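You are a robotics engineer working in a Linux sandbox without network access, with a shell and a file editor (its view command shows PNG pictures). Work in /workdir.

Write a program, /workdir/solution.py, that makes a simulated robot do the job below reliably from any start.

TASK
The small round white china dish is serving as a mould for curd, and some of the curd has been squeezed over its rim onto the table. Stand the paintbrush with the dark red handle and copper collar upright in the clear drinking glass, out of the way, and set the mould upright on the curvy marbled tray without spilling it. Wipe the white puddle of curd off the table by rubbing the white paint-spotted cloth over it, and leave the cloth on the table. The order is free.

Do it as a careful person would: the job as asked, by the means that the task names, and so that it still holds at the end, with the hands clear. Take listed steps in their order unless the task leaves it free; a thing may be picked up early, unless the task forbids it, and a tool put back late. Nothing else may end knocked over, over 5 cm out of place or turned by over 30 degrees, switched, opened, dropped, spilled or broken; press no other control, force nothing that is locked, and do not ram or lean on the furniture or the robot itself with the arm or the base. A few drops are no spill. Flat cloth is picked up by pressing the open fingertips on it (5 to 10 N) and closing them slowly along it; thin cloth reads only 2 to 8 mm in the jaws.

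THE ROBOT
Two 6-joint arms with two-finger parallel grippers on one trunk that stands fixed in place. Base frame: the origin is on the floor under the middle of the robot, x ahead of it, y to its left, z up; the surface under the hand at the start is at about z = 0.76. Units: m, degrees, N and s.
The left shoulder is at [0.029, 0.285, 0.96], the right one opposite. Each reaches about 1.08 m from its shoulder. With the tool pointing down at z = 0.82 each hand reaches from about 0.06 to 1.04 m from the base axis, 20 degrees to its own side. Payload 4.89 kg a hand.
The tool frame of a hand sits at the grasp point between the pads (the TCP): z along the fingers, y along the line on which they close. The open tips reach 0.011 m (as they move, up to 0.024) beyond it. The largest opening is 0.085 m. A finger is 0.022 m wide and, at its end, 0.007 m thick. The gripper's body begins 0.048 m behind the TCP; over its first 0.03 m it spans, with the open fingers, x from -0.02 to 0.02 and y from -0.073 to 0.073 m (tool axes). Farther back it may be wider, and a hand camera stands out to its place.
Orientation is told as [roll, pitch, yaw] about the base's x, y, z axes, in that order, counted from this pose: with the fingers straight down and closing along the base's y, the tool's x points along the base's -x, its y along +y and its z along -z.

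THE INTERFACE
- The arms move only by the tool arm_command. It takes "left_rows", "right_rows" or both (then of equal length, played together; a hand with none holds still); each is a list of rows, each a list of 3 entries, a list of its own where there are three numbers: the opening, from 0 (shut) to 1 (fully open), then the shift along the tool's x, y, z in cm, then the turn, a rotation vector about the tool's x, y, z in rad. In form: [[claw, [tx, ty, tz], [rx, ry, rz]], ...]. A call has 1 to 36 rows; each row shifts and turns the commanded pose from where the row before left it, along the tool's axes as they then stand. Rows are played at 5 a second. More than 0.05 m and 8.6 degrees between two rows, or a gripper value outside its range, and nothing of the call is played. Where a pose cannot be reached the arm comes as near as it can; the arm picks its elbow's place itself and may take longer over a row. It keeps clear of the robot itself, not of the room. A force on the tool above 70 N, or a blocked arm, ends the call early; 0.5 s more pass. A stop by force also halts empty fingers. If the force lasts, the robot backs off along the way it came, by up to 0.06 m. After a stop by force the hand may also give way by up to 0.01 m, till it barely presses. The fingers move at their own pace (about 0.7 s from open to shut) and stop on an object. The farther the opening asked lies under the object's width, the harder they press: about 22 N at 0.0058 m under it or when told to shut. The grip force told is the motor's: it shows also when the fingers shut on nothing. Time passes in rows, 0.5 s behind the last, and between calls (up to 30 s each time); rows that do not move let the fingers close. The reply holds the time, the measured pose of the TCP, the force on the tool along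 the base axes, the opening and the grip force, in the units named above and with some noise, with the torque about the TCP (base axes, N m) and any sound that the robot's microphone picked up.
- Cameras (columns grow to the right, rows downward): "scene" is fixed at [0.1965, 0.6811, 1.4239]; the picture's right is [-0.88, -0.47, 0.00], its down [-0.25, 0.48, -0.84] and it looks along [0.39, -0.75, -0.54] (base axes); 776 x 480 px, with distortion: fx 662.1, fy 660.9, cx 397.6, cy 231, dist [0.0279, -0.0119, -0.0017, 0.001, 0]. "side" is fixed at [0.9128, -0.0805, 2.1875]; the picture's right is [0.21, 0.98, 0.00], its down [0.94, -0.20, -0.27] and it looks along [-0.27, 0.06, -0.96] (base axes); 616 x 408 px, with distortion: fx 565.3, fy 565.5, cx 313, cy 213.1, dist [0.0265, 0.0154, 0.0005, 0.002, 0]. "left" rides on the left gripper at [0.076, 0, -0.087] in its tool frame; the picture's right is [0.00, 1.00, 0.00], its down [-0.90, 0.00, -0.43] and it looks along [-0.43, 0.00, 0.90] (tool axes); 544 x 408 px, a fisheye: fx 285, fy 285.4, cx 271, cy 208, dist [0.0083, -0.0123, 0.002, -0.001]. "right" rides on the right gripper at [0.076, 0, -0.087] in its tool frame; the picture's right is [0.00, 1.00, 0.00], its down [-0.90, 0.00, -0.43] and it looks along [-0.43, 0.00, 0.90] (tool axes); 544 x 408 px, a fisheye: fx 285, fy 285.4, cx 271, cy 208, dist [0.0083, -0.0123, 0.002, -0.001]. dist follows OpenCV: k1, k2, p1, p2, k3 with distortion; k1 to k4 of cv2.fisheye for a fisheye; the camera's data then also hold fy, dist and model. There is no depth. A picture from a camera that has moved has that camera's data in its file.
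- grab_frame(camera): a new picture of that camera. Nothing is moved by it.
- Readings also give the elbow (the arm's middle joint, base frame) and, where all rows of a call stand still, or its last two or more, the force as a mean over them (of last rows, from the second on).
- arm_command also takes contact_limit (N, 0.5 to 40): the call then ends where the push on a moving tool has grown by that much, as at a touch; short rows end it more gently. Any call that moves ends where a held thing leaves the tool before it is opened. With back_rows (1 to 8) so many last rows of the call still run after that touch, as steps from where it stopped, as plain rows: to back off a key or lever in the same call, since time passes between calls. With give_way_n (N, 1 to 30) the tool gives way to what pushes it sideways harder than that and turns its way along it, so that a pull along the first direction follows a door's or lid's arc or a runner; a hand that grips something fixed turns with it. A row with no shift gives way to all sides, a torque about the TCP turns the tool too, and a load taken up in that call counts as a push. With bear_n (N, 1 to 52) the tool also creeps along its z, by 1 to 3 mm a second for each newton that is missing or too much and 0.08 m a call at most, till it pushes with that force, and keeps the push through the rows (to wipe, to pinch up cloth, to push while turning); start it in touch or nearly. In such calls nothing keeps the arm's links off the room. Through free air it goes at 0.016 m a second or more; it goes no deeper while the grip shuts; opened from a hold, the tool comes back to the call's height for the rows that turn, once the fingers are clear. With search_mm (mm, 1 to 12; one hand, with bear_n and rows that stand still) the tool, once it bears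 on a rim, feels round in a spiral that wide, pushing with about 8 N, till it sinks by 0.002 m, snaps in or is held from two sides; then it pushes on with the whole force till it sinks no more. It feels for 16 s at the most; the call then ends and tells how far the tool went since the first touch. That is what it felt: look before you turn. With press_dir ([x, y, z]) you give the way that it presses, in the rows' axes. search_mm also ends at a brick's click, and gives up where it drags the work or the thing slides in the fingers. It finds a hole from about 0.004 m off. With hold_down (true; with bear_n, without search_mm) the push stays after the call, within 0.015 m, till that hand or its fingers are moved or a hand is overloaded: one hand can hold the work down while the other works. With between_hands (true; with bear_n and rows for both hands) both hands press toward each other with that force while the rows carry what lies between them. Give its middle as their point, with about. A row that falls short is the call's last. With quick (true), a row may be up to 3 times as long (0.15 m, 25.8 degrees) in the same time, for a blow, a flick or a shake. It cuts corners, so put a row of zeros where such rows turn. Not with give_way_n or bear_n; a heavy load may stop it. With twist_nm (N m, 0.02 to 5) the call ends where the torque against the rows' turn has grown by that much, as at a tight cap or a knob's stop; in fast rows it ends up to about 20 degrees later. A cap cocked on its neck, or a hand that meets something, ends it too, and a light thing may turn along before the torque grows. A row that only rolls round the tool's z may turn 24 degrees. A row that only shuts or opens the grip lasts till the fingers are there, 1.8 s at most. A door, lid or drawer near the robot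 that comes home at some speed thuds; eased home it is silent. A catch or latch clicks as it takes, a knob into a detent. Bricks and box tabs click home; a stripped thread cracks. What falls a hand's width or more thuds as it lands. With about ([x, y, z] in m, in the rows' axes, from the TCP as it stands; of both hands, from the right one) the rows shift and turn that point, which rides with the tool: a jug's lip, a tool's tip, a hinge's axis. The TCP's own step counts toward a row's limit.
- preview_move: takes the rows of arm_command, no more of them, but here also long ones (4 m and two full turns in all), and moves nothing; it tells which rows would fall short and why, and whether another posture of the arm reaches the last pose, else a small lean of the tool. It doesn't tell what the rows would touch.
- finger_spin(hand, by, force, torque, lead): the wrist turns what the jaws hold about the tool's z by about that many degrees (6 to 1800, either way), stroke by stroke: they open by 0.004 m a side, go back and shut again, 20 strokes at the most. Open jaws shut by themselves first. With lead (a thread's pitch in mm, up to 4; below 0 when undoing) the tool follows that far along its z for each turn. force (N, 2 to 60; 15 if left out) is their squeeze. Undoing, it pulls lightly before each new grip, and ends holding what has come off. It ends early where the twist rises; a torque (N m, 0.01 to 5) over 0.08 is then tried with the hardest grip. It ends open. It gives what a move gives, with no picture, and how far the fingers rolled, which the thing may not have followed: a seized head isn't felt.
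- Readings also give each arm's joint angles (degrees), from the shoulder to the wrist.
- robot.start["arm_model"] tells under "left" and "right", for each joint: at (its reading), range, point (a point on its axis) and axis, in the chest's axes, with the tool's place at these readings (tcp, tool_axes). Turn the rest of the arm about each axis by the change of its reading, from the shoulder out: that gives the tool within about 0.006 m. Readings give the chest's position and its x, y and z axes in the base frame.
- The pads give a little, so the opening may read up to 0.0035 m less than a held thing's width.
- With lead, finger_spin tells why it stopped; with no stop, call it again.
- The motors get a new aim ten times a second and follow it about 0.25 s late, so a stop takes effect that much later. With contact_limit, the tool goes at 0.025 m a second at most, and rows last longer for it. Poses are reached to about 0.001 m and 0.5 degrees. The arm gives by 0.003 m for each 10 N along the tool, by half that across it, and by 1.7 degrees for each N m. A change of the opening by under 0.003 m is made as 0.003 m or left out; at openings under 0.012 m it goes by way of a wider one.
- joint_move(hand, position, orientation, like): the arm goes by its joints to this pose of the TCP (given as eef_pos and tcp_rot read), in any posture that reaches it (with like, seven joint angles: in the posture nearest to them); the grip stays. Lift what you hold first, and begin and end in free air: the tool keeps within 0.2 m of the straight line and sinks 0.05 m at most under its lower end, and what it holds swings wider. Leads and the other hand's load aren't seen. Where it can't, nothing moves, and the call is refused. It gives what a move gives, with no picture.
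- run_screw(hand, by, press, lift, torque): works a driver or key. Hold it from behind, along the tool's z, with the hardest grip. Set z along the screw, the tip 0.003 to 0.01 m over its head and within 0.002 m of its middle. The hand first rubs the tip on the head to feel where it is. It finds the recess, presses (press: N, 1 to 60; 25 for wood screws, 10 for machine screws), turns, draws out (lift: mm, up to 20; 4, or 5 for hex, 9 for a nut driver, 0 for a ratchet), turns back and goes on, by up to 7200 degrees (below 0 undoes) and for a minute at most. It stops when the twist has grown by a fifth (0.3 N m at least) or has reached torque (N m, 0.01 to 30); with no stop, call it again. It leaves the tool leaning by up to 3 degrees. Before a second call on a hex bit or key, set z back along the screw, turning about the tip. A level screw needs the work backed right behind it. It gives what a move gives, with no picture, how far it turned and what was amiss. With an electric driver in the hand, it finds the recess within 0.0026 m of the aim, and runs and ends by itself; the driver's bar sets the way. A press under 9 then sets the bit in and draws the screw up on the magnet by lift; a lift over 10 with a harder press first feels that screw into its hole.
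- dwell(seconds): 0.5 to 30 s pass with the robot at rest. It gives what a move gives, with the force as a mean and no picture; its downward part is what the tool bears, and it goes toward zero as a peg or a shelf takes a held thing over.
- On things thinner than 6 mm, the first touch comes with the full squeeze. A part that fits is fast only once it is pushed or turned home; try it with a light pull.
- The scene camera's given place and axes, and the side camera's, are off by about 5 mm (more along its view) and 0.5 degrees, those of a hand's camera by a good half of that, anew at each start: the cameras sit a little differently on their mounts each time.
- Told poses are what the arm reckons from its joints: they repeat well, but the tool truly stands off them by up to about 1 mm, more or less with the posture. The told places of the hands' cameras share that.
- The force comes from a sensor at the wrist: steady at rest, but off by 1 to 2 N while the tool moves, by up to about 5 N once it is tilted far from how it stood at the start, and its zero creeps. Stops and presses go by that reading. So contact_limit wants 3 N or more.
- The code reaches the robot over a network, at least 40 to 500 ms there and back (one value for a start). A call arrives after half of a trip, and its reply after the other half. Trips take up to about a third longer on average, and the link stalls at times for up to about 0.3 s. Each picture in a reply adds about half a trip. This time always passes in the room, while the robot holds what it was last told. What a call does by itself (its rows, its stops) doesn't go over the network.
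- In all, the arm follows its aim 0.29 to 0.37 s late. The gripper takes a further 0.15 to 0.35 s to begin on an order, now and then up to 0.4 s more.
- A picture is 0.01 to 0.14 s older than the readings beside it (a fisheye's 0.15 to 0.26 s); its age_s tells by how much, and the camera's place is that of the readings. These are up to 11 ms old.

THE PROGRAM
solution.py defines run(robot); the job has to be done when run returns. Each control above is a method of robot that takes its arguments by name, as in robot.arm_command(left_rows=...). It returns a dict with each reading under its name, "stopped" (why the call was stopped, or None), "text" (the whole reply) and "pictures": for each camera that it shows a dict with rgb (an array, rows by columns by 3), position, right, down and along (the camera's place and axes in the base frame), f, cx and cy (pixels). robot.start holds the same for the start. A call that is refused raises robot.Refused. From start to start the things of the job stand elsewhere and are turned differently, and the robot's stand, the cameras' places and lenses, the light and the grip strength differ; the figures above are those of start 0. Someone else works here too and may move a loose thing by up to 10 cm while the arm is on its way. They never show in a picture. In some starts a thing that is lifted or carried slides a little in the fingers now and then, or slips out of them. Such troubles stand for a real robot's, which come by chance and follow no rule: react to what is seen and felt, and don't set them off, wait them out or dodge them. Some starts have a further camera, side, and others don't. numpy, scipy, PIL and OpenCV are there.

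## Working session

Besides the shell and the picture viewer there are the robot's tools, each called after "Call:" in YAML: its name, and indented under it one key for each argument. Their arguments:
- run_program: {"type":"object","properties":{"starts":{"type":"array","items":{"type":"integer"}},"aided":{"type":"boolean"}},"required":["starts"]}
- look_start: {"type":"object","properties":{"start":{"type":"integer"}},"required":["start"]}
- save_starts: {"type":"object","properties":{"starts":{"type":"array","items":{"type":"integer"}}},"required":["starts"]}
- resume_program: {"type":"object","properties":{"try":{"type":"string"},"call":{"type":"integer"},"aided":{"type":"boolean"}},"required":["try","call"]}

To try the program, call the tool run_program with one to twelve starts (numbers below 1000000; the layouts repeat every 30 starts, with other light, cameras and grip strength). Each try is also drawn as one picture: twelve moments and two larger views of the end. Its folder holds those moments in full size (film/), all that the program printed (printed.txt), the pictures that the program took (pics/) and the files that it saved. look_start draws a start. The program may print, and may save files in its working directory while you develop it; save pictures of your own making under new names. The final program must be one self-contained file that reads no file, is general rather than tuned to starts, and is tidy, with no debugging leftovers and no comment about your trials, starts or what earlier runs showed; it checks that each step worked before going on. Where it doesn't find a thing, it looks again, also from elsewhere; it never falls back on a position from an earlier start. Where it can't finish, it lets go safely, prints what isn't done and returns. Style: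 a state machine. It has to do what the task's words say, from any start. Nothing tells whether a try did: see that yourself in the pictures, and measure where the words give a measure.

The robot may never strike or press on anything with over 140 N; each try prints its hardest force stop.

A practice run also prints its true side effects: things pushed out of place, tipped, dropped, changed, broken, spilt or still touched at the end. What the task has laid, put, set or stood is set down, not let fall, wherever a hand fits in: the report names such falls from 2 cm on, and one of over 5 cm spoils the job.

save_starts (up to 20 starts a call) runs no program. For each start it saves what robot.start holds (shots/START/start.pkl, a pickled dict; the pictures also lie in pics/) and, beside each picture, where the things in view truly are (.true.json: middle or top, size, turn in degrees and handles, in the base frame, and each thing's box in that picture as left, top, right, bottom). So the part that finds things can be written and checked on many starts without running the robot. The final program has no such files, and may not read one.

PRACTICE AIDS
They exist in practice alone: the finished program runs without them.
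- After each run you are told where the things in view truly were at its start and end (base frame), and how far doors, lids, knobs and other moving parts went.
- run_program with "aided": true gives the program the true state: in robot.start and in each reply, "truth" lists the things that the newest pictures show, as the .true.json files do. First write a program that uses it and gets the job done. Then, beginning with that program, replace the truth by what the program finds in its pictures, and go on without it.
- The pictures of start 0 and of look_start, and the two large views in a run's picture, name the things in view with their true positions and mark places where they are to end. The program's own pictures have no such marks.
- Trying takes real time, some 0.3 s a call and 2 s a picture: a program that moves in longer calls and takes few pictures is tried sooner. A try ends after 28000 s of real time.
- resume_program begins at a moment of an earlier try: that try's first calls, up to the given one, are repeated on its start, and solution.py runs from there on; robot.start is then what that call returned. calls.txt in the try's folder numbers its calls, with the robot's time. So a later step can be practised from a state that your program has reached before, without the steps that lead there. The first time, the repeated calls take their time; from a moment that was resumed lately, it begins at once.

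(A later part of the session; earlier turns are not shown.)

Call:
run_program:
  starts: [70,71,72,73,74,75,76,77,78,79]
  aided: true

```text
start 70: the program ran to its end; ended at 397 s after 229 calls; force stops 0; side effects: none; picture: runs/015_start70/film.png
truly, at the start (base frame, m): dark red round brush middle [0.846, 0.162, 0.782], turned -2.0 degrees; water glass middle [0.867, -0.115, 0.806], turned -93.0 degrees; china mixing dish middle [0.407, -0.338, 0.773], turned -77.0 degrees; marbled tray middle [0.901, 0.166, 0.77], turned -90.0 degrees; blotting cloth middle [0.688, -0.037, 0.763], its own corners [[0.596, 0.042, 0.763], [0.608, -0.125, 0.763], [0.775, -0.114, 0.766], [0.763, 0.052, 0.763]], 100% lying open; white table top [0.825, 0.35, 0.76], turned -90.0 degrees; lamp black paint pan middle [0.637, 0.262, 0.766], turned -101.0 degrees; blue grey paint pan middle [0.644, 0.3, 0.766], turned -101.0 degrees; violet paint pan middle [0.675, 0.255, 0.766], turned -101.0 degrees; rose paint pan middle [0.682, 0.293, 0.766], turned -101.0 degrees; burnt sienna paint pan middle [0.651, 0.338, 0.766], turned -101.0 degrees; scarlet paint pan middle [0.69, 0.331, 0.766], turned -101.0 degrees; folding palette middle [0.674, 0.353, 0.766], turned -101.0 degrees; sap green paint pan middle [0.658, 0.376, 0.766], turned -101.0 degrees
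truly, at the end (base frame, m): dark red round brush middle [0.855, -0.08, 0.86], turned -161.0 degrees; water glass middle [0.866, -0.112, 0.806], turned -96.0 degrees; china mixing dish middle [0.857, 0.17, 0.778], turned -81.0 degrees; marbled tray middle [0.901, 0.165, 0.77], turned -90.0 degrees; blotting cloth middle [0.688, -0.037, 0.763], its own corners [[0.596, 0.042, 0.763], [0.608, -0.125, 0.763], [0.775, -0.114, 0.766], [0.763, 0.052, 0.763]], 100% lying open; white table top [0.825, 0.35, 0.76], turned -90.0 degrees; brush tuft middle [0.852, -0.07, 0.954], turned to -0.0 degrees (shut 0.0, open 75.0); pink peony candle middle [0.94, 0.158, 0.793], turned -70.0 degrees; black round brush middle [0.855, 0.294, 0.774], turned -57.0 degrees; pad cover middle [0.904, 0.344, 0.768], turned to -0.0 degrees (shut 0.0, open 184.0); begun flower painting middle [0.9, 0.347, 0.769], its own corners [[0.828, 0.425, 0.769], [0.801, 0.309, 0.769], [0.971, 0.269, 0.769], [0.998, 0.385, 0.769]], 100% lying open; green watercolour pad middle [0.904, 0.344, 0.764], turned -100.0 degrees; brush tuft middle [0.939, 0.348, 0.775], turned to 0.0 degrees (shut 0.0, open 75.0); violet paint pan middle [0.675, 0.255, 0.766], turned -101.0 degrees; palette lid middle [0.763, 0.336, 0.762], turned to 180.0 degrees (shut 0.0, open 180.0); rose paint pan middle [0.682, 0.293, 0.766], turned -101.0 degrees
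truly, parts that move: palette lid turns from 0 (shut) to 180 (open) degrees: 180 at the start, 180 to 180 on the way, 180 at the end; pad cover turns from 0 (shut) to 184 (open) degrees: -0 at the start, -0 to -0 on the way, -0 at the end; brush tuft turns from 0 (shut) to 75 (open) degrees: 0 at the start, 0 to 0.6 on the way, -0 at the end; brush tuft turns from 0 (shut) to 75 (open) degrees: 0 at the start, 0 to 0 on the way, 0 at the end; brush tuft turns from 0 (shut) to 75 (open) degrees: 0 at the start, 0 to 0 on the way, 0 at the end; brush tuft turns from 0 (shut) to 75 (open) degrees: 0.6 at the start, 0.6 to 0.6 on the way, 0.6 at the end; brush tuft turns from 0 (shut) to 75 (open) degrees: 1.2 at the start, 1.2 to 1.2 on the way, 1.2 at the end; brush tuft turns from 0 (shut) to 75 (open) degrees: 0.2 at the start, 0.2 to 0.2 on the way, 0.2 at the end
scenario ['drop', 'brush', 3, 0.6]
Setback: the brush is not in the fingers
Setback: the dish is not in the fingers

start 71: the program ran to its end; ended at 490 s after 252 calls; force stops 0; side effects: none; picture: runs/015_start71/film.png
truly, at the start (base frame, m): dark red round brush middle [0.846, 0.162, 0.782], turned -2.0 degrees; water glass middle [0.819, -0.249, 0.806], turned 77.0 degrees; china mixing dish middle [0.401, -0.181, 0.773], turned 80.0 degrees; marbled tray middle [0.901, 0.166, 0.77], turned -90.0 degrees; blotting cloth middle [0.688, -0.037, 0.763], its own corners [[0.596, 0.042, 0.763], [0.608, -0.125, 0.763], [0.775, -0.114, 0.766], [0.763, 0.052, 0.763]], 100% lying open; white table top [0.825, 0.35, 0.76], turned -90.0 degrees; blue grey paint pan middle [0.644, 0.3, 0.766], turned -101.0 degrees; lamp black paint pan middle [0.637, 0.262, 0.766], turned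 -101.0 degrees; burnt sienna paint pan middle [0.651, 0.338, 0.766], turned -101.0 degrees; rose paint pan middle [0.682, 0.293, 0.766], turned -101.0 degrees; violet paint pan middle [0.675, 0.255, 0.766], turned -101.0 degrees; scarlet paint pan middle [0.69, 0.331, 0.766], turned -101.0 degrees; sap green paint pan middle [0.658, 0.376, 0.766], turned -101.0 degrees; folding palette middle [0.674, 0.353, 0.766], turned -101.0 degrees; orange paint pan middle [0.697, 0.368, 0.766], turned -101.0 degrees; turquoise paint pan middle [0.666, 0.414, 0.766], turned -101.0 degrees
truly, at the end (base frame, m): dark red round brush middle [0.795, -0.229, 0.843], turned 159.0 degrees; water glass middle [0.814, -0.244, 0.806], turned 75.0 degrees; china mixing dish middle [0.857, 0.17, 0.778], turned 78.0 degrees; marbled tray middle [0.901, 0.166, 0.77], turned -90.0 degrees; blotting cloth middle [0.688, -0.037, 0.763], its own corners [[0.596, 0.042, 0.763], [0.608, -0.125, 0.763], [0.775, -0.114, 0.766], [0.763, 0.052, 0.763]], 100% lying open; white table top [0.825, 0.35, 0.76], turned -90.0 degrees; pink peony candle middle [0.94, 0.158, 0.793], turned -70.0 degrees; black round brush middle [0.855, 0.294, 0.774], turned -57.0 degrees; pad cover middle [0.904, 0.344, 0.768], turned to -0.0 degrees (shut 0.0, open 184.0); begun flower painting middle [0.9, 0.347, 0.769], its own corners [[0.828, 0.425, 0.769], [0.801, 0.309, 0.769], [0.971, 0.269, 0.769], [0.998, 0.385, 0.769]], 100% lying open; green watercolour pad middle [0.904, 0.344, 0.764], turned -100.0 degrees; violet paint pan middle [0.675, 0.255, 0.766], turned -101.0 degrees; palette lid middle [0.763, 0.336, 0.762], turned to 180.0 degrees (shut 0.0, open 180.0); rose paint pan middle [0.682, 0.293, 0.766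], turned -101.0 degrees; scarlet paint pan middle [0.69, 0.331, 0.766], turned -101.0 degrees; lamp black paint pan middle [0.637, 0.262, 0.766], turned -101.0 degrees
truly, parts that move: brush tuft turns from 0 (shut) to 75 (open) degrees: 0 at the start, 0 to 0.2 on the way, 0.2 at the end; palette lid turns from 0 (shut) to 180 (open) degrees: 180 at the start, 180 to 180 on the way, 180 at the end; pad cover turns from 0 (shut) to 184 (open) degrees: -0 at the start, -0 to -0 on the way, -0 at the end; water mister trigger turns from 0 (shut) to 20 (open) degrees: -0 at the start, -0 to -0 on the way, -0 at the end; brush tuft turns from 0 (shut) to 75 (open) degrees: 0.6 at the start, 0.6 to 0.6 on the way, 0.6 at the end; brush tuft turns from 0 (shut) to 75 (open) degrees: 0 at the start, 0 to 0 on the way, 0 at the end; brush tuft turns from 0 (shut) to 75 (open) degrees: 0.1 at the start, 0.1 to 0.1 on the way, 0.1 at the end; brush tuft turns from 0 (shut) to 75 (open) degrees: 0.1 at the start, 0.1 to 0.1 on the way, 0.1 at the end
scenario ['lean', [0, 90, 180]]
The brush stands in the glass, but leans by 38 degrees

start 72: the program ran to its end; ended at 275 s after 158 calls; force stops 0; side effects: none; picture: runs/015_start72/film.png
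truly, at the start (base frame, m): dark red round brush middle [0.796, 0.162, 0.782], turned -2.0 degrees; water glass middle [0.792, -0.107, 0.806], turned -74.0 degrees; china mixing dish middle [0.589, -0.305, 0.773], turned -109.0 degrees; marbled tray middle [0.851, 0.166, 0.77], turned -90.0 degrees; blotting cloth middle [0.638, -0.037, 0.763], its own corners [[0.546, 0.042, 0.763], [0.558, -0.125, 0.763], [0.725, -0.114, 0.766], [0.713, 0.052, 0.763]], 100% lying open; white table top [0.775, 0.35, 0.76], turned -90.0 degrees; lamp black paint pan middle [0.587, 0.262, 0.766], turned -101.0 degrees; blue grey paint pan middle [0.594, 0.3, 0.766], turned -101.0 degrees; violet paint pan middle [0.625, 0.255, 0.766], turned -101.0 degrees; rose paint pan middle [0.632, 0.293, 0.766], turned -101.0 degrees; burnt sienna paint pan middle [0.601, 0.338, 0.766], turned -101.0 degrees; scarlet paint pan middle [0.64, 0.331, 0.766], turned -101.0 degrees; folding palette middle [0.624, 0.353, 0.766], turned -101.0 degrees; sap green paint pan middle [0.608, 0.376, 0.766], turned -101.0 degrees; orange paint pan middle [0.647, 0.368, 0.766], turned -101.0 degrees; turquoise paint pan middle [0.616, 0.414, 0.766], turned -101.0 degrees
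truly, at the end (base frame, m): dark red round brush middle [0.807, -0.075, 0.86], turned -129.0 degrees; water glass middle [0.793, -0.106, 0.806], turned -74.0 degrees; china mixing dish middle [0.805, 0.166, 0.778], turned -108.0 degrees; marbled tray middle [0.851, 0.166, 0.77], turned -90.0 degrees; blotting cloth middle [0.638, -0.037, 0.763], its own corners [[0.546, 0.043, 0.763], [0.558, -0.124, 0.763], [0.724, -0.114, 0.766], [0.713, 0.052, 0.763]], 100% lying open; white table top [0.775, 0.35, 0.76], turned -90.0 degrees; brush tuft middle [0.811, -0.066, 0.954], turned to -0.0 degrees (shut 0.0, open 75.0); pink peony candle middle [0.89, 0.158, 0.793], turned -70.0 degrees; black round brush middle [0.805, 0.294, 0.774], turned -57.0 degrees; pad cover middle [0.854, 0.344, 0.768], turned to -0.0 degrees (shut 0.0, open 184.0); begun flower painting middle [0.85, 0.347, 0.769], its own corners [[0.778, 0.425, 0.769], [0.751, 0.309, 0.769], [0.921, 0.269, 0.769], [0.948, 0.385, 0.769]], 100% lying open; green watercolour pad middle [0.854, 0.344, 0.764], turned -100.0 degrees; palette lid middle [0.713, 0.336, 0.762], turned to 180.0 degrees (shut 0.0, open 180.0); violet paint pan middle [0.625, 0.255, 0.766], turned -101.0 degrees; rose paint pan middle [0.632, 0.293, 0.766], turned -101.0 degrees; scarlet paint pan middle [0.64, 0.331, 0.766], turned -101.0 degrees
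truly, parts that move: brush tuft turns from 0 (shut) to 75 (open) degrees: 0.6 at the start, 0.6 to 0.6 on the way, 0.6 at the end; brush tuft turns from 0 (shut) to 75 (open) degrees: 0 at the start, 0 to 0 on the way, 0 at the end; water mister trigger turns from 0 (shut) to 20 (open) degrees: -0 at the start, -0 to -0 on the way, -0 at the end; pad cover turns from 0 (shut) to 184 (open) degrees: -0 at the start, -0 to -0 on the way, -0 at the end; palette lid turns from 0 (shut) to 180 (open) degrees: 180 at the start, 180 to 180 on the way, 180 at the end; brush tuft turns from 0 (shut) to 75 (open) degrees: 0 at the start, 0 to 0.6 on the way, -0 at the end; brush tuft turns from 0 (shut) to 75 (open) degrees: 0.2 at the start, 0.2 to 0.2 on the way, 0.2 at the end; brush tuft turns from 0 (shut) to 75 (open) degrees: -0 at the start, -0 to -0 on the way, -0 at the end
scenario ['drop', 'dish', 2, 0.7]
Setback: the dish is not in the fingers

start 73: the program ran to its end; ended at 294 s after 154 calls; force stops 0; side effects: none; picture: runs/015_start73/film.png
truly, at the start (base frame, m): dark red round brush middle [0.846, 0.162, 0.782], turned -2.0 degrees; water glass middle [0.89, -0.083, 0.806], turned -85.0 degrees; china mixing dish middle [0.578, -0.286, 0.773], turned 112.0 degrees; marbled tray middle [0.901, 0.166, 0.77], turned -90.0 degrees; blotting cloth middle [0.688, -0.037, 0.763], its own corners [[0.596, 0.042, 0.763], [0.608, -0.125, 0.763], [0.775, -0.114, 0.766], [0.763, 0.052, 0.763]], 100% lying open; white table top [0.825, 0.35, 0.76], turned -90.0 degrees; lamp black paint pan middle [0.637, 0.262, 0.766], turned -101.0 degrees; blue grey paint pan middle [0.644, 0.3, 0.766], turned -101.0 degrees; burnt sienna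 paint pan middle [0.651, 0.338, 0.766], turned -101.0 degrees; violet paint pan middle [0.675, 0.255, 0.766], turned -101.0 degrees; rose paint pan middle [0.682, 0.293, 0.766], turned -101.0 degrees; sap green paint pan middle [0.658, 0.376, 0.766], turned -101.0 degrees; scarlet paint pan middle [0.69, 0.331, 0.766], turned -101.0 degrees; folding palette middle [0.674, 0.353, 0.766], turned -101.0 degrees; orange paint pan middle [0.697, 0.368, 0.766], turned -101.0 degrees; turquoise paint pan middle [0.666, 0.414, 0.766], turned -101.0 degrees
truly, at the end (base frame, m): dark red round brush middle [0.903, -0.05, 0.86], turned -114.0 degrees; water glass middle [0.89, -0.082, 0.806], turned -86.0 degrees; china mixing dish middle [0.857, 0.167, 0.778], turned 112.0 degrees; marbled tray middle [0.901, 0.166, 0.77], turned -90.0 degrees; blotting cloth middle [0.688, -0.037, 0.763], its own corners [[0.596, 0.042, 0.763], [0.608, -0.125, 0.763], [0.775, -0.114, 0.766], [0.763, 0.052, 0.763]], 100% lying open; white table top [0.825, 0.35, 0.76], turned -90.0 degrees; brush tuft middle [0.908, -0.042, 0.954], turned to -0.0 degrees (shut 0.0, open 75.0); pink peony candle middle [0.94, 0.158, 0.793], turned -70.0 degrees; black round brush middle [0.855, 0.294, 0.774], turned -57.0 degrees; pad cover middle [0.904, 0.344, 0.768], turned to -0.0 degrees (shut 0.0, open 184.0); begun flower painting middle [0.9, 0.347, 0.769], its own corners [[0.828, 0.425, 0.769], [0.801, 0.309, 0.769], [0.971, 0.269, 0.769], [0.998, 0.385, 0.769]], 100% lying open; green watercolour pad middle [0.904, 0.344, 0.764], turned -100.0 degrees; violet paint pan middle [0.675, 0.255, 0.766], turned -101.0 degrees; palette lid middle [0.763, 0.336, 0.762], turned to 180.0 degrees (shut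 0.0, open 180.0); rose paint pan middle [0.682, 0.293, 0.766], turned -101.0 degrees; scarlet paint pan middle [0.69, 0.331, 0.766], turned -101.0 degrees
truly, parts that move: brush tuft turns from 0 (shut) to 75 (open) degrees: 0 at the start, 0 to 0 on the way, -0 at the end; palette lid turns from 0 (shut) to 180 (open) degrees: 180 at the start, 180 to 180 on the way, 180 at the end; pad cover turns from 0 (shut) to 184 (open) degrees: -0 at the start, -0 to -0 on the way, -0 at the end; brush tuft turns from 0 (shut) to 75 (open) degrees: 0 at the start, 0 to 0 on the way, 0 at the end; brush tuft turns from 0 (shut) to 75 (open) degrees: 0 at the start, 0 to 0 on the way, 0 at the end; brush tuft turns from 0 (shut) to 75 (open) degrees: 0 at the start, 0 to 0 on the way, 0 at the end; brush tuft turns from 0 (shut) to 75 (open) degrees: 0 at the start, 0 to 0 on the way, 0 at the end; brush tuft turns from 0 (shut) to 75 (open) degrees: 0.6 at the start, 0.6 to 0.6 on the way, 0.6 at the end
scenario ['drop', 'brush', 1, 0.9]
Setback: the brush is not in the fingers

start 74: the program ran to its end; ended at 344 s after 170 calls; force stops 0; side effects: none; picture: runs/015_start74/film.png
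truly, at the start (base frame, m): dark red round brush middle [0.796, 0.212, 0.782], turned -2.0 degrees; water glass middle [0.684, -0.169, 0.806], turned -171.0 degrees; china mixing dish middle [0.396, -0.263, 0.773], turned -1.0 degrees; marbled tray middle [0.851, 0.216, 0.77], turned -90.0 degrees; blotting cloth middle [0.638, 0.013, 0.763], its own corners [[0.546, 0.092, 0.763], [0.558, -0.075, 0.763], [0.725, -0.064, 0.766], [0.713, 0.102, 0.763]], 100% lying open; white table top [0.775, 0.4, 0.76], turned -90.0 degrees; violet paint pan middle [0.625, 0.305, 0.766], turned -101.0 degrees; lamp black paint pan middle [0.587, 0.312, 0.766], turned -101.0 degrees; rose paint pan middle [0.632, 0.343, 0.766], turned -101.0 degrees; blue grey paint pan middle [0.594, 0.35, 0.766], turned -101.0 degrees; scarlet paint pan middle [0.64, 0.381, 0.766], turned -101.0 degrees; burnt sienna paint pan middle [0.601, 0.388, 0.766], turned -101.0 degrees; folding palette middle [0.624, 0.403, 0.766], turned -101.0 degrees; orange paint pan middle [0.647, 0.418, 0.766], turned -101.0 degrees; sap green paint pan middle [0.609, 0.426, 0.766], turned -101.0 degrees; palette lid middle [0.713, 0.386, 0.762], turned to 180.0 degrees (shut 0.0, open 180.0)
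truly, at the end (base frame, m): dark red round brush middle [0.706, -0.136, 0.86], turned -170.0 degrees; water glass middle [0.687, -0.164, 0.806], turned -170.0 degrees; china mixing dish middle [0.807, 0.216, 0.778], turned 1.0 degrees; marbled tray middle [0.851, 0.216, 0.77], turned -90.0 degrees; blotting cloth middle [0.638, 0.013, 0.763], its own corners [[0.546, 0.092, 0.763], [0.558, -0.075, 0.763], [0.725, -0.064, 0.766], [0.713, 0.102, 0.763]], 100% lying open; white table top [0.775, 0.4, 0.76], turned -90.0 degrees; pink peony candle middle [0.89, 0.208, 0.793], turned -70.0 degrees; black round brush middle [0.805, 0.344, 0.774], turned -57.0 degrees; pad cover middle [0.854, 0.394, 0.768], turned to -0.0 degrees (shut 0.0, open 184.0); begun flower painting middle [0.85, 0.397, 0.769], its own corners [[0.778, 0.475, 0.769], [0.751, 0.359, 0.769], [0.921, 0.319, 0.769], [0.948, 0.435, 0.769]], 100% lying open; brush tuft middle [0.889, 0.398, 0.775], turned to 0.0 degrees (shut 0.0, open 75.0); green watercolour pad middle [0.854, 0.394, 0.764], turned -100.0 degrees; palette lid middle [0.713, 0.386, 0.762], turned to 180.0 degrees (shut 0.0, open 180.0); violet paint pan middle [0.625, 0.305, 0.766], turned -101.0 degrees; rose paint pan middle [0.632, 0.343, 0.766], turned -101.0 degrees; scarlet paint pan middle [0.64, 0.381, 0.766], turned -101.0 degrees
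truly, parts that move: palette lid turns from 0 (shut) to 180 (open) degrees: 180 at the start, 180 to 180 on the way, 180 at the end; brush tuft turns from 0 (shut) to 75 (open) degrees: 0.6 at the start, 0.6 to 0.6 on the way, 0.6 at the end; brush tuft turns from 0 (shut) to 75 (open) degrees: 0 at the start, 0 to 0 on the way, 0 at the end; water mister trigger turns from 0 (shut) to 20 (open) degrees: -0 at the start, -0 to -0 on the way, -0 at the end; pad cover turns from 0 (shut) to 184 (open) degrees: -0 at the start, -0 to -0 on the way, -0 at the end; brush tuft turns from 0 (shut) to 75 (open) degrees: 0 at the start, 0 to 0 on the way, 0 at the end; brush tuft turns from 0 (shut) to 75 (open) degrees: 0 at the start, -0.1 to 0.6 on the way, 0 at the end; brush tuft turns from 0 (shut) to 75 (open) degrees: 0 at the start, 0 to 0 on the way, 0 at the end
scenario ['drop', 'brush', 5, 0.5]
Setback: the brush is not in the fingers

start 75: the program ran to its end; ended at 279 s after 153 calls; force stops 0; side effects: none; picture: runs/015_start75/film.png
truly, at the start (base frame, m): dark red round brush middle [0.746, 0.162, 0.782], turned -2.0 degrees; water glass middle [0.828, 0.0, 0.806], turned 102.0 degrees; china mixing dish middle [0.347, -0.174, 0.773], turned 54.0 degrees; marbled tray middle [0.801, 0.166, 0.77], turned -90.0 degrees; blotting cloth middle [0.588, -0.037, 0.763], its own corners [[0.496, 0.042, 0.763], [0.508, -0.125, 0.763], [0.675, -0.114, 0.766], [0.663, 0.052, 0.763]], 100% lying open; white table top [0.725, 0.35, 0.76], turned -90.0 degrees; brush tuft middle [0.779, -0.267, 0.915], turned to 0.6 degrees (shut 0.0, open 75.0); brush tuft middle [0.832, -0.36, 0.919], turned to 0.0 degrees (shut 0.0, open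 75.0); lamp black paint pan middle [0.537, 0.262, 0.766], turned -101.0 degrees; violet paint pan middle [0.575, 0.255, 0.766], turned -101.0 degrees; blue grey paint pan middle [0.544, 0.3, 0.766], turned -101.0 degrees; long-haired rigger brush middle [0.826, -0.293, 0.837], turned 95.0 degrees; rose paint pan middle [0.582, 0.293, 0.766], turned -101.0 degrees; burnt sienna paint pan middle [0.551, 0.338, 0.766], turned -101.0 degrees; fat wash brush middle [0.842, -0.309, 0.84], turned -153.0 degrees; scarlet paint pan middle [0.59, 0.331, 0.766], turned -101.0 degrees
truly, at the end (base frame, m): dark red round brush middle [0.812, -0.033, 0.86], turned -112.0 degrees; water glass middle [0.827, -0.003, 0.806], turned 103.0 degrees; china mixing dish middle [0.755, 0.165, 0.778], turned 56.0 degrees; marbled tray middle [0.801, 0.166, 0.77], turned -90.0 degrees; blotting cloth middle [0.588, -0.037, 0.763], its own corners [[0.496, 0.042, 0.763], [0.508, -0.125, 0.763], [0.675, -0.114, 0.766], [0.663, 0.052, 0.763]], 100% lying open; white table top [0.725, 0.35, 0.76], turned -90.0 degrees; brush tuft middle [0.809, -0.042, 0.954], turned to 0.0 degrees (shut 0.0, open 75.0); pink peony candle middle [0.84, 0.158, 0.793], turned -70.0 degrees; black round brush middle [0.755, 0.294, 0.774], turned -57.0 degrees; pad cover middle [0.804, 0.344, 0.768], turned to -0.0 degrees (shut 0.0, open 184.0); begun flower painting middle [0.8, 0.347, 0.769], its own corners [[0.728, 0.425, 0.769], [0.701, 0.309, 0.769], [0.871, 0.269, 0.769], [0.898, 0.385, 0.769]], 100% lying open; green watercolour pad middle [0.804, 0.344, 0.764], turned -100.0 degrees; palette lid middle [0.663, 0.336, 0.762], turned to 180.0 degrees (shut 0.0, open 180.0); violet paint pan middle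 [0.575, 0.255, 0.766], turned -101.0 degrees; rose paint pan middle [0.582, 0.293, 0.766], turned -101.0 degrees; scarlet paint pan middle [0.59, 0.331, 0.766], turned -101.0 degrees
truly, parts that move: brush tuft turns from 0 (shut) to 75 (open) degrees: 0.6 at the start, 0.6 to 0.6 on the way, 0.6 at the end; brush tuft turns from 0 (shut) to 75 (open) degrees: 0 at the start, 0 to 0 on the way, 0 at the end; pad cover turns from 0 (shut) to 184 (open) degrees: -0 at the start, -0 to -0 on the way, -0 at the end; palette lid turns from 0 (shut) to 180 (open) degrees: 180 at the start, 180 to 180 on the way, 180 at the end; water mister trigger turns from 0 (shut) to 20 (open) degrees: -0 at the start, -0 to -0 on the way, -0 at the end; brush tuft turns from 0 (shut) to 75 (open) degrees: 0 at the start, 0 to 0.6 on the way, 0 at the end; clip jaw turns from -4 (shut) to 24 (open) degrees: -1.8 at the start, -1.8 to -1.8 on the way, -1.8 at the end; brush tuft turns from 0 (shut) to 75 (open) degrees: 0 at the start, 0 to 0 on the way, 0 at the end
scenario ['drop', 'brush', 1, 0.9]
Setback: the brush is not in the fingers

start 76: the program ran to its end; ended at 260 s after 143 calls; force stops 0; side effects: none; picture: runs/015_start76/film.png
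truly, at the start (base frame, m): dark red round brush middle [0.796, 0.162, 0.782], turned -2.0 degrees; water glass middle [0.89, -0.195, 0.806], turned 81.0 degrees; china mixing dish middle [0.509, -0.321, 0.773], turned -46.0 degrees; marbled tray middle [0.851, 0.166, 0.77], turned -90.0 degrees; blotting cloth middle [0.638, -0.037, 0.763], its own corners [[0.546, 0.042, 0.763], [0.558, -0.125, 0.763], [0.725, -0.114, 0.766], [0.713, 0.052, 0.763]], 100% lying open; white table top [0.775, 0.35, 0.76], turned -90.0 degrees; brush tuft middle [0.882, -0.36, 0.919], turned to 0.0 degrees (shut 0.0, open 75.0); violet paint pan middle [0.625, 0.255, 0.766], turned -101.0 degrees; lamp black paint pan middle [0.587, 0.262, 0.766], turned -101.0 degrees; rose paint pan middle [0.632, 0.293, 0.766], turned -101.0 degrees; blue grey paint pan middle [0.594, 0.3, 0.766], turned -101.0 degrees; scarlet paint pan middle [0.64, 0.331, 0.766], turned -101.0 degrees; burnt sienna paint pan middle [0.601, 0.338, 0.766], turned -101.0 degrees; folding palette middle [0.624, 0.353, 0.766], turned -101.0 degrees; orange paint pan middle [0.647, 0.368, 0.766], turned -101.0 degrees; palette lid middle [0.713, 0.336, 0.762], turned to 180.0 degrees (shut 0.0, open 180.0)
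truly, at the end (base frame, m): dark red round brush middle [0.9, -0.161, 0.86], turned -110.0 degrees; water glass middle [0.89, -0.193, 0.806], turned 80.0 degrees; china mixing dish middle [0.806, 0.167, 0.778], turned -56.0 degrees; marbled tray middle [0.851, 0.166, 0.77], turned -90.0 degrees; blotting cloth middle [0.638, -0.037, 0.763], its own corners [[0.546, 0.042, 0.763], [0.558, -0.125, 0.763], [0.725, -0.114, 0.766], [0.713, 0.052, 0.763]], 100% lying open; white table top [0.775, 0.35, 0.76], turned -90.0 degrees; pink peony candle middle [0.89, 0.158, 0.793], turned -70.0 degrees; black round brush middle [0.805, 0.294, 0.774], turned -57.0 degrees; pad cover middle [0.854, 0.344, 0.768], turned to -0.0 degrees (shut 0.0, open 184.0); begun flower painting middle [0.85, 0.347, 0.769], its own corners [[0.778, 0.425, 0.769], [0.751, 0.309, 0.769], [0.921, 0.269, 0.769], [0.948, 0.385, 0.769]], 100% lying open; green watercolour pad middle [0.854, 0.344, 0.764], turned -100.0 degrees; palette lid middle [0.713, 0.336, 0.762], turned to 180.0 degrees (shut 0.0, open 180.0); brush tuft middle [0.903, -0.151, 0.954], turned to -0.0 degrees (shut 0.0, open 75.0); violet paint pan middle [0.625, 0.255, 0.766], turned -101.0 degrees; rose paint pan middle [0.632, 0.293, 0.766], turned -101.0 degrees; scarlet paint pan middle [0.64, 0.331, 0.766], turned -101.0 degrees
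truly, parts that move: brush tuft turns from 0 (shut) to 75 (open) degrees: 0 at the start, 0 to 0 on the way, -0 at the end; palette lid turns from 0 (shut) to 180 (open) degrees: 180 at the start, 180 to 180 on the way, 180 at the end; pad cover turns from 0 (shut) to 184 (open) degrees: -0 at the start, -0 to -0 on the way, -0 at the end; brush tuft turns from 0 (shut) to 75 (open) degrees: 0.6 at the start, 0.6 to 0.6 on the way, 0.6 at the end; brush tuft turns from 0 (shut) to 75 (open) degrees: 0 at the start, 0 to 0 on the way, 0 at the end; water mister trigger turns from 0 (shut) to 20 (open) degrees: -0 at the start, -0 to -0 on the way, -0 at the end; brush tuft turns from 0 (shut) to 75 (open) degrees: -0 at the start, -0 to -0 on the way, -0 at the end; clip jaw turns from -4 (shut) to 24 (open) degrees: -1.8 at the start, -1.8 to -1.8 on the way, -1.8 at the end
scenario ['move', {'brush': [-0.07, -0.06], 'glass': [0.07, 0.07], 'dish': [0.06, -0.07], 'tray': [0.03, -0.09]}]

start 77: the program ran to its end; ended at 347 s after 220 calls; force stops 0; side effects: none; picture: runs/015_start77/film.png
truly, at the start (base frame, m): dark red round brush middle [0.796, 0.162, 0.782], turned -2.0 degrees; water glass middle [0.883, -0.108, 0.806], turned -81.0 degrees; china mixing dish middle [0.312, -0.098, 0.773], turned 0.0 degrees; marbled tray middle [0.851, 0.166, 0.77], turned -90.0 degrees; blotting cloth middle [0.638, -0.037, 0.763], its own corners [[0.546, 0.042, 0.763], [0.558, -0.125, 0.763], [0.725, -0.114, 0.766], [0.713, 0.052, 0.763]], 100% lying open; white table top [0.775, 0.35, 0.76], turned -90.0 degrees; lamp black paint pan middle [0.587, 0.262, 0.766], turned -101.0 degrees; violet paint pan middle [0.625, 0.255, 0.766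], turned -101.0 degrees; blue grey paint pan middle [0.594, 0.3, 0.766], turned -101.0 degrees; rose paint pan middle [0.632, 0.293, 0.766], turned -101.0 degrees; burnt sienna paint pan middle [0.601, 0.338, 0.766], turned -101.0 degrees; scarlet paint pan middle [0.64, 0.331, 0.766], turned -101.0 degrees; folding palette middle [0.624, 0.353, 0.766], turned -101.0 degrees; brush tuft middle [0.882, -0.36, 0.919], turned to 0.0 degrees (shut 0.0, open 75.0); sap green paint pan middle [0.608, 0.376, 0.766], turned -101.0 degrees; orange paint pan middle [0.647, 0.368, 0.766], turned -101.0 degrees
truly, at the end (base frame, m): dark red round brush middle [0.865, -0.139, 0.86], turned -126.0 degrees; water glass middle [0.882, -0.11, 0.806], turned -82.0 degrees; china mixing dish middle [0.804, 0.165, 0.778], turned 0.0 degrees; marbled tray middle [0.851, 0.166, 0.77], turned -90.0 degrees; blotting cloth middle [0.638, -0.037, 0.763], its own corners [[0.546, 0.042, 0.763], [0.558, -0.124, 0.763], [0.725, -0.114, 0.766], [0.713, 0.052, 0.763]], 100% lying open; white table top [0.775, 0.35, 0.76], turned -90.0 degrees; pink peony candle middle [0.89, 0.158, 0.793], turned -70.0 degrees; black round brush middle [0.805, 0.294, 0.774], turned -57.0 degrees; pad cover middle [0.854, 0.344, 0.768], turned to -0.0 degrees (shut 0.0, open 184.0); begun flower painting middle [0.85, 0.347, 0.769], its own corners [[0.778, 0.425, 0.769], [0.751, 0.309, 0.769], [0.921, 0.269, 0.769], [0.948, 0.385, 0.769]], 100% lying open; brush tuft middle [0.86, -0.147, 0.954], turned to 0.0 degrees (shut 0.0, open 75.0); green watercolour pad middle [0.854, 0.344, 0.764], turned -100.0 degrees; palette lid middle [0.713, 0.336, 0.762], turned to 180.0 degrees (shut 0.0, open 180.0);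 violet paint pan middle [0.625, 0.255, 0.766], turned -101.0 degrees; rose paint pan middle [0.632, 0.293, 0.766], turned -101.0 degrees; scarlet paint pan middle [0.64, 0.331, 0.766], turned -101.0 degrees
truly, parts that move: brush tuft turns from 0 (shut) to 75 (open) degrees: 0 at the start, 0 to 0.2 on the way, 0 at the end; palette lid turns from 0 (shut) to 180 (open) degrees: 180 at the start, 180 to 180 on the way, 180 at the end; pad cover turns from 0 (shut) to 184 (open) degrees: -0 at the start, -0 to -0 on the way, -0 at the end; brush tuft turns from 0 (shut) to 75 (open) degrees: 0.6 at the start, 0.6 to 0.6 on the way, 0.6 at the end; brush tuft turns from 0 (shut) to 75 (open) degrees: 0 at the start, 0 to 0 on the way, 0 at the end; brush tuft turns from 0 (shut) to 75 (open) degrees: 0.2 at the start, 0.2 to 0.2 on the way, 0.2 at the end; brush tuft turns from 0 (shut) to 75 (open) degrees: 0 at the start, 0 to 0 on the way, 0 at the end; clip jaw turns from -4 (shut) to 24 (open) degrees: -1.8 at the start, -1.8 to -1.8 on the way, -1.8 at the end
scenario ['drop', 'dish', 3, 0.3]
Setback: the dish is not in the fingers
Setback: the tray is not under the dish

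start 78: the program ran to its end; ended at 528 s after 318 calls; force stops 0; side effects: none; picture: runs/015_start78/film.png
truly, at the start (base frame, m): dark red round brush middle [0.846, 0.112, 0.782], turned -2.0 degrees; water glass middle [0.735, -0.257, 0.806], turned 94.0 degrees; china mixing dish middle [0.393, -0.38, 0.773], turned 144.0 degrees; marbled tray middle [0.901, 0.116, 0.77], turned -90.0 degrees; blotting cloth middle [0.688, -0.087, 0.763], its own corners [[0.596, -0.008, 0.763], [0.609, -0.175, 0.763], [0.775, -0.164, 0.766], [0.763, 0.003, 0.763]], 100% lying open; white table top [0.825, 0.3, 0.76], turned -90.0 degrees; brush tuft middle [0.879, -0.317, 0.915], turned to 0.6 degrees (shut 0.0, open 75.0); lamp black paint pan middle [0.637, 0.212, 0.766], turned -101.0 degrees; brush tuft middle [0.933, -0.41, 0.919], turned to 0.0 degrees (shut 0.0, open 75.0); blue grey paint pan middle [0.644, 0.25, 0.766], turned -101.0 degrees; violet paint pan middle [0.675, 0.205, 0.766], turned -101.0 degrees; rose paint pan middle [0.682, 0.243, 0.766], turned -101.0 degrees; burnt sienna paint pan middle [0.651, 0.288, 0.766], turned -101.0 degrees; scarlet paint pan middle [0.69, 0.281, 0.766], turned -101.0 degrees; folding palette middle [0.674, 0.303, 0.766], turned -101.0 degrees; sap green paint pan middle [0.658, 0.326, 0.766], turned -101.0 degrees
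truly, at the end (base frame, m): dark red round brush middle [0.756, -0.229, 0.86], turned -128.0 degrees; water glass middle [0.736, -0.256, 0.806], turned 94.0 degrees; china mixing dish middle [0.392, -0.372, 0.773], turned 157.0 degrees; marbled tray middle [0.901, 0.116, 0.77], turned -90.0 degrees; blotting cloth middle [0.688, -0.087, 0.763], its own corners [[0.596, -0.008, 0.763], [0.609, -0.175, 0.763], [0.775, -0.164, 0.766], [0.763, 0.003, 0.763]], 100% lying open; white table top [0.825, 0.3, 0.76], turned -90.0 degrees
truly, parts that move: brush tuft turns from 0 (shut) to 75 (open) degrees: 0.6 at the start, 0.6 to 0.6 on the way, 0.6 at the end; brush tuft turns from 0 (shut) to 75 (open) degrees: 0 at the start, 0 to 0 on the way, 0 at the end; brush tuft turns from 0 (shut) to 75 (open) degrees: 0.6 at the start, 0 to 0.6 on the way, -0 at the end; palette lid turns from 0 (shut) to 180 (open) degrees: 180 at the start, 180 to 180 on the way, 180 at the end; pad cover turns from 0 (shut) to 184 (open) degrees: -0 at the start, -0 to -0 on the way, -0 at the end; brush tuft turns from 0 (shut) to 75 (open) degrees: -0 at the start, -0 to -0 on the way, -0 at the end; clip jaw turns from -4 (shut) to 24 (open) degrees: -1.8 at the start, -1.8 to -1.8 on the way, -1.8 at the end
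scenario ['move', {'brush': [-0.07, -0.06], 'glass': [0.07, 0.07], 'dish': [0.06, -0.07], 'tray': [0.03, -0.09]}]
Setback: the tray is not under the dish
Setback: the left arm fell short of its goal
Setback: the tray is not under the dish
Setback: the dish is not in the fingers
Setback: the left arm fell short of its goal
Setback: the left arm fell short of its goal
Setback: the left arm fell short of its goal
Setback: the left arm fell short of its goal
Setback: the left arm fell short of its goal
Setback: the left arm fell short of its goal
Setback: the left arm fell short of its goal
Setback: the left arm fell short of its goal
Setback: the left arm fell short of its goal
Setback: the left arm fell short of its goal
Setback: the left arm fell short of its goal
Setback: the left arm fell short of its goal
Setback: the left arm fell short of its goal
Setback: the left arm fell short of its goal
Setback: the left arm fell short of its goal
Setback: the left arm fell short of its goal
Setback: the left arm fell short of its goal
Setback: the left arm fell short of its goal
Setback: the left arm fell short of its goal
Not done: the mould is not on the tray

start 79: the program ran to its end; ended at 411 s after 229 calls; force stops 0; side effects: none; picture: runs/015_start79/film.png
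truly, at the start (base frame, m): dark red round brush middle [0.796, 0.212, 0.782], turned -2.0 degrees; water glass middle [0.811, 0.044, 0.806], turned -18.0 degrees; china mixing dish middle [0.324, -0.281, 0.773], turned 144.0 degrees; marbled tray middle [0.851, 0.216, 0.77], turned -90.0 degrees; blotting cloth middle [0.638, 0.013, 0.763], its own corners [[0.546, 0.092, 0.763], [0.559, -0.075, 0.763], [0.725, -0.064, 0.766], [0.713, 0.103, 0.763]], 100% lying open; white table top [0.775, 0.4, 0.76], turned -90.0 degrees; violet paint pan middle [0.625, 0.305, 0.766], turned -101.0 degrees; rose paint pan middle [0.632, 0.343, 0.766], turned -101.0 degrees; lamp black paint pan middle [0.587, 0.312, 0.766], turned -101.0 degrees; blue grey paint pan middle [0.594, 0.35, 0.766], turned -101.0 degrees; scarlet paint pan middle [0.64, 0.381, 0.766], turned -101.0 degrees; burnt sienna paint pan middle [0.601, 0.388, 0.766], turned -101.0 degrees; folding palette middle [0.624, 0.403, 0.766], turned -101.0 degrees; orange paint pan middle [0.647, 0.419, 0.766], turned -101.0 degrees; sap green paint pan middle [0.608, 0.426, 0.766], turned -101.0 degrees; palette lid middle [0.713, 0.386, 0.762], turned to 180.0 degrees (shut 0.0, open 180.0)
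truly, at the end (base frame, m): dark red round brush middle [0.821, 0.079, 0.86], turned -123.0 degrees; water glass middle [0.812, 0.047, 0.806], turned -18.0 degrees; china mixing dish middle [0.808, 0.219, 0.778], turned 140.0 degrees; marbled tray middle [0.851, 0.216, 0.77], turned -90.0 degrees; blotting cloth middle [0.638, 0.013, 0.763], its own corners [[0.546, 0.092, 0.763], [0.559, -0.075, 0.763], [0.725, -0.064, 0.766], [0.713, 0.103, 0.763]], 100% lying open; white table top [0.775, 0.4, 0.76], turned -90.0 degrees; brush tuft middle [0.825, 0.09, 0.954], turned to -0.0 degrees (shut 0.0, open 75.0); pink peony candle middle [0.89, 0.208, 0.793], turned -70.0 degrees; black round brush middle [0.805, 0.344, 0.774], turned -57.0 degrees; pad cover middle [0.854, 0.394, 0.768], turned to -0.0 degrees (shut 0.0, open 184.0); begun flower painting middle [0.849, 0.397, 0.769], its own corners [[0.778, 0.475, 0.769], [0.751, 0.36, 0.769], [0.921, 0.319, 0.769], [0.948, 0.435, 0.769]], 100% lying open; green watercolour pad middle [0.854, 0.394, 0.764], turned -100.0 degrees; palette lid middle [0.713, 0.386, 0.762], turned to 180.0 degrees (shut 0.0, open 180.0); violet paint pan middle [0.625, 0.305, 0.766], turned -101.0 degrees; rose paint pan middle [0.632, 0.343, 0.766], turned -101.0 degrees; scarlet paint pan middle [0.64, 0.381, 0.766], turned -101.0 degrees
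truly, parts that move: palette lid turns from 0 (shut) to 180 (open) degrees: 180 at the start, 180 to 180 on the way, 180 at the end; brush tuft turns from 0 (shut) to 75 (open) degrees: 0.6 at the start, 0.6 to 0.6 on the way, 0.6 at the end; brush tuft turns from 0 (shut) to 75 (open) degrees: 0 at the start, 0 to 0 on the way, 0 at the end; water mister trigger turns from 0 (shut) to 20 (open) degrees: -0 at the start, -0 to -0 on the way, -0 at the end; brush tuft turns from 0 (shut) to 75 (open) degrees: 0.6 at the start, 0 to 0.6 on the way, -0 at the end; pad cover turns from 0 (shut) to 184 (open) degrees: -0 at the start, -0 to -0 on the way, -0 at the end; clip jaw turns from -4 (shut) to 24 (open) degrees: -1.8 at the start, -1.8 to -1.8 on the way, -1.8 at the end; brush tuft turns from 0 (shut) to 75 (open) degrees: 0.2 at the start, 0.2 to 0.2 on the way, 0.2 at the end
scenario ['move', {'brush': [0.02, 0.09], 'glass': [-0.09, 0.02], 'dish': [-0.03, 0.02], 'tray': [-0.09, 0.02]}]
Setback: the left arm fell short of its goal
Setback: the left arm fell short of its goal
```

```bash
cd /workdir; ls; ls runs | tail -20; wc -l src/*; cat dev/build.sh
```

```text
__pycache__
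dev
pics
runs
shots
solution.py
src
start0
view
012_start43
013_start30
013_start37
013_start39
014_start60
014_start61
014_start62
014_start63
014_start64
014_start65
015_start70
015_start71
015_start72
015_start73
015_start74
015_start75
015_start76
015_start77
015_start78
015_start79
  111 src/a_head.py
  376 src/b_vision.py
  190 src/c_hand.py
  570 src/d_job.py
 1247 total
#!/bin/bash
# build.sh [final|log|truth]
cd /workdir; cat src/a_head.py src/b_vision.py src/c_hand.py src/d_job.py > solution.py
[ "$1" != final ] && cat dev/patch_log.py >> solution.py
[ "$1" = truth ] && cat dev/patch_truth.py >> solution.py
[ -n "$2" ] && cat $2 >> solution.py
python3 -m py_compile solution.py && wc -l solution.py
```

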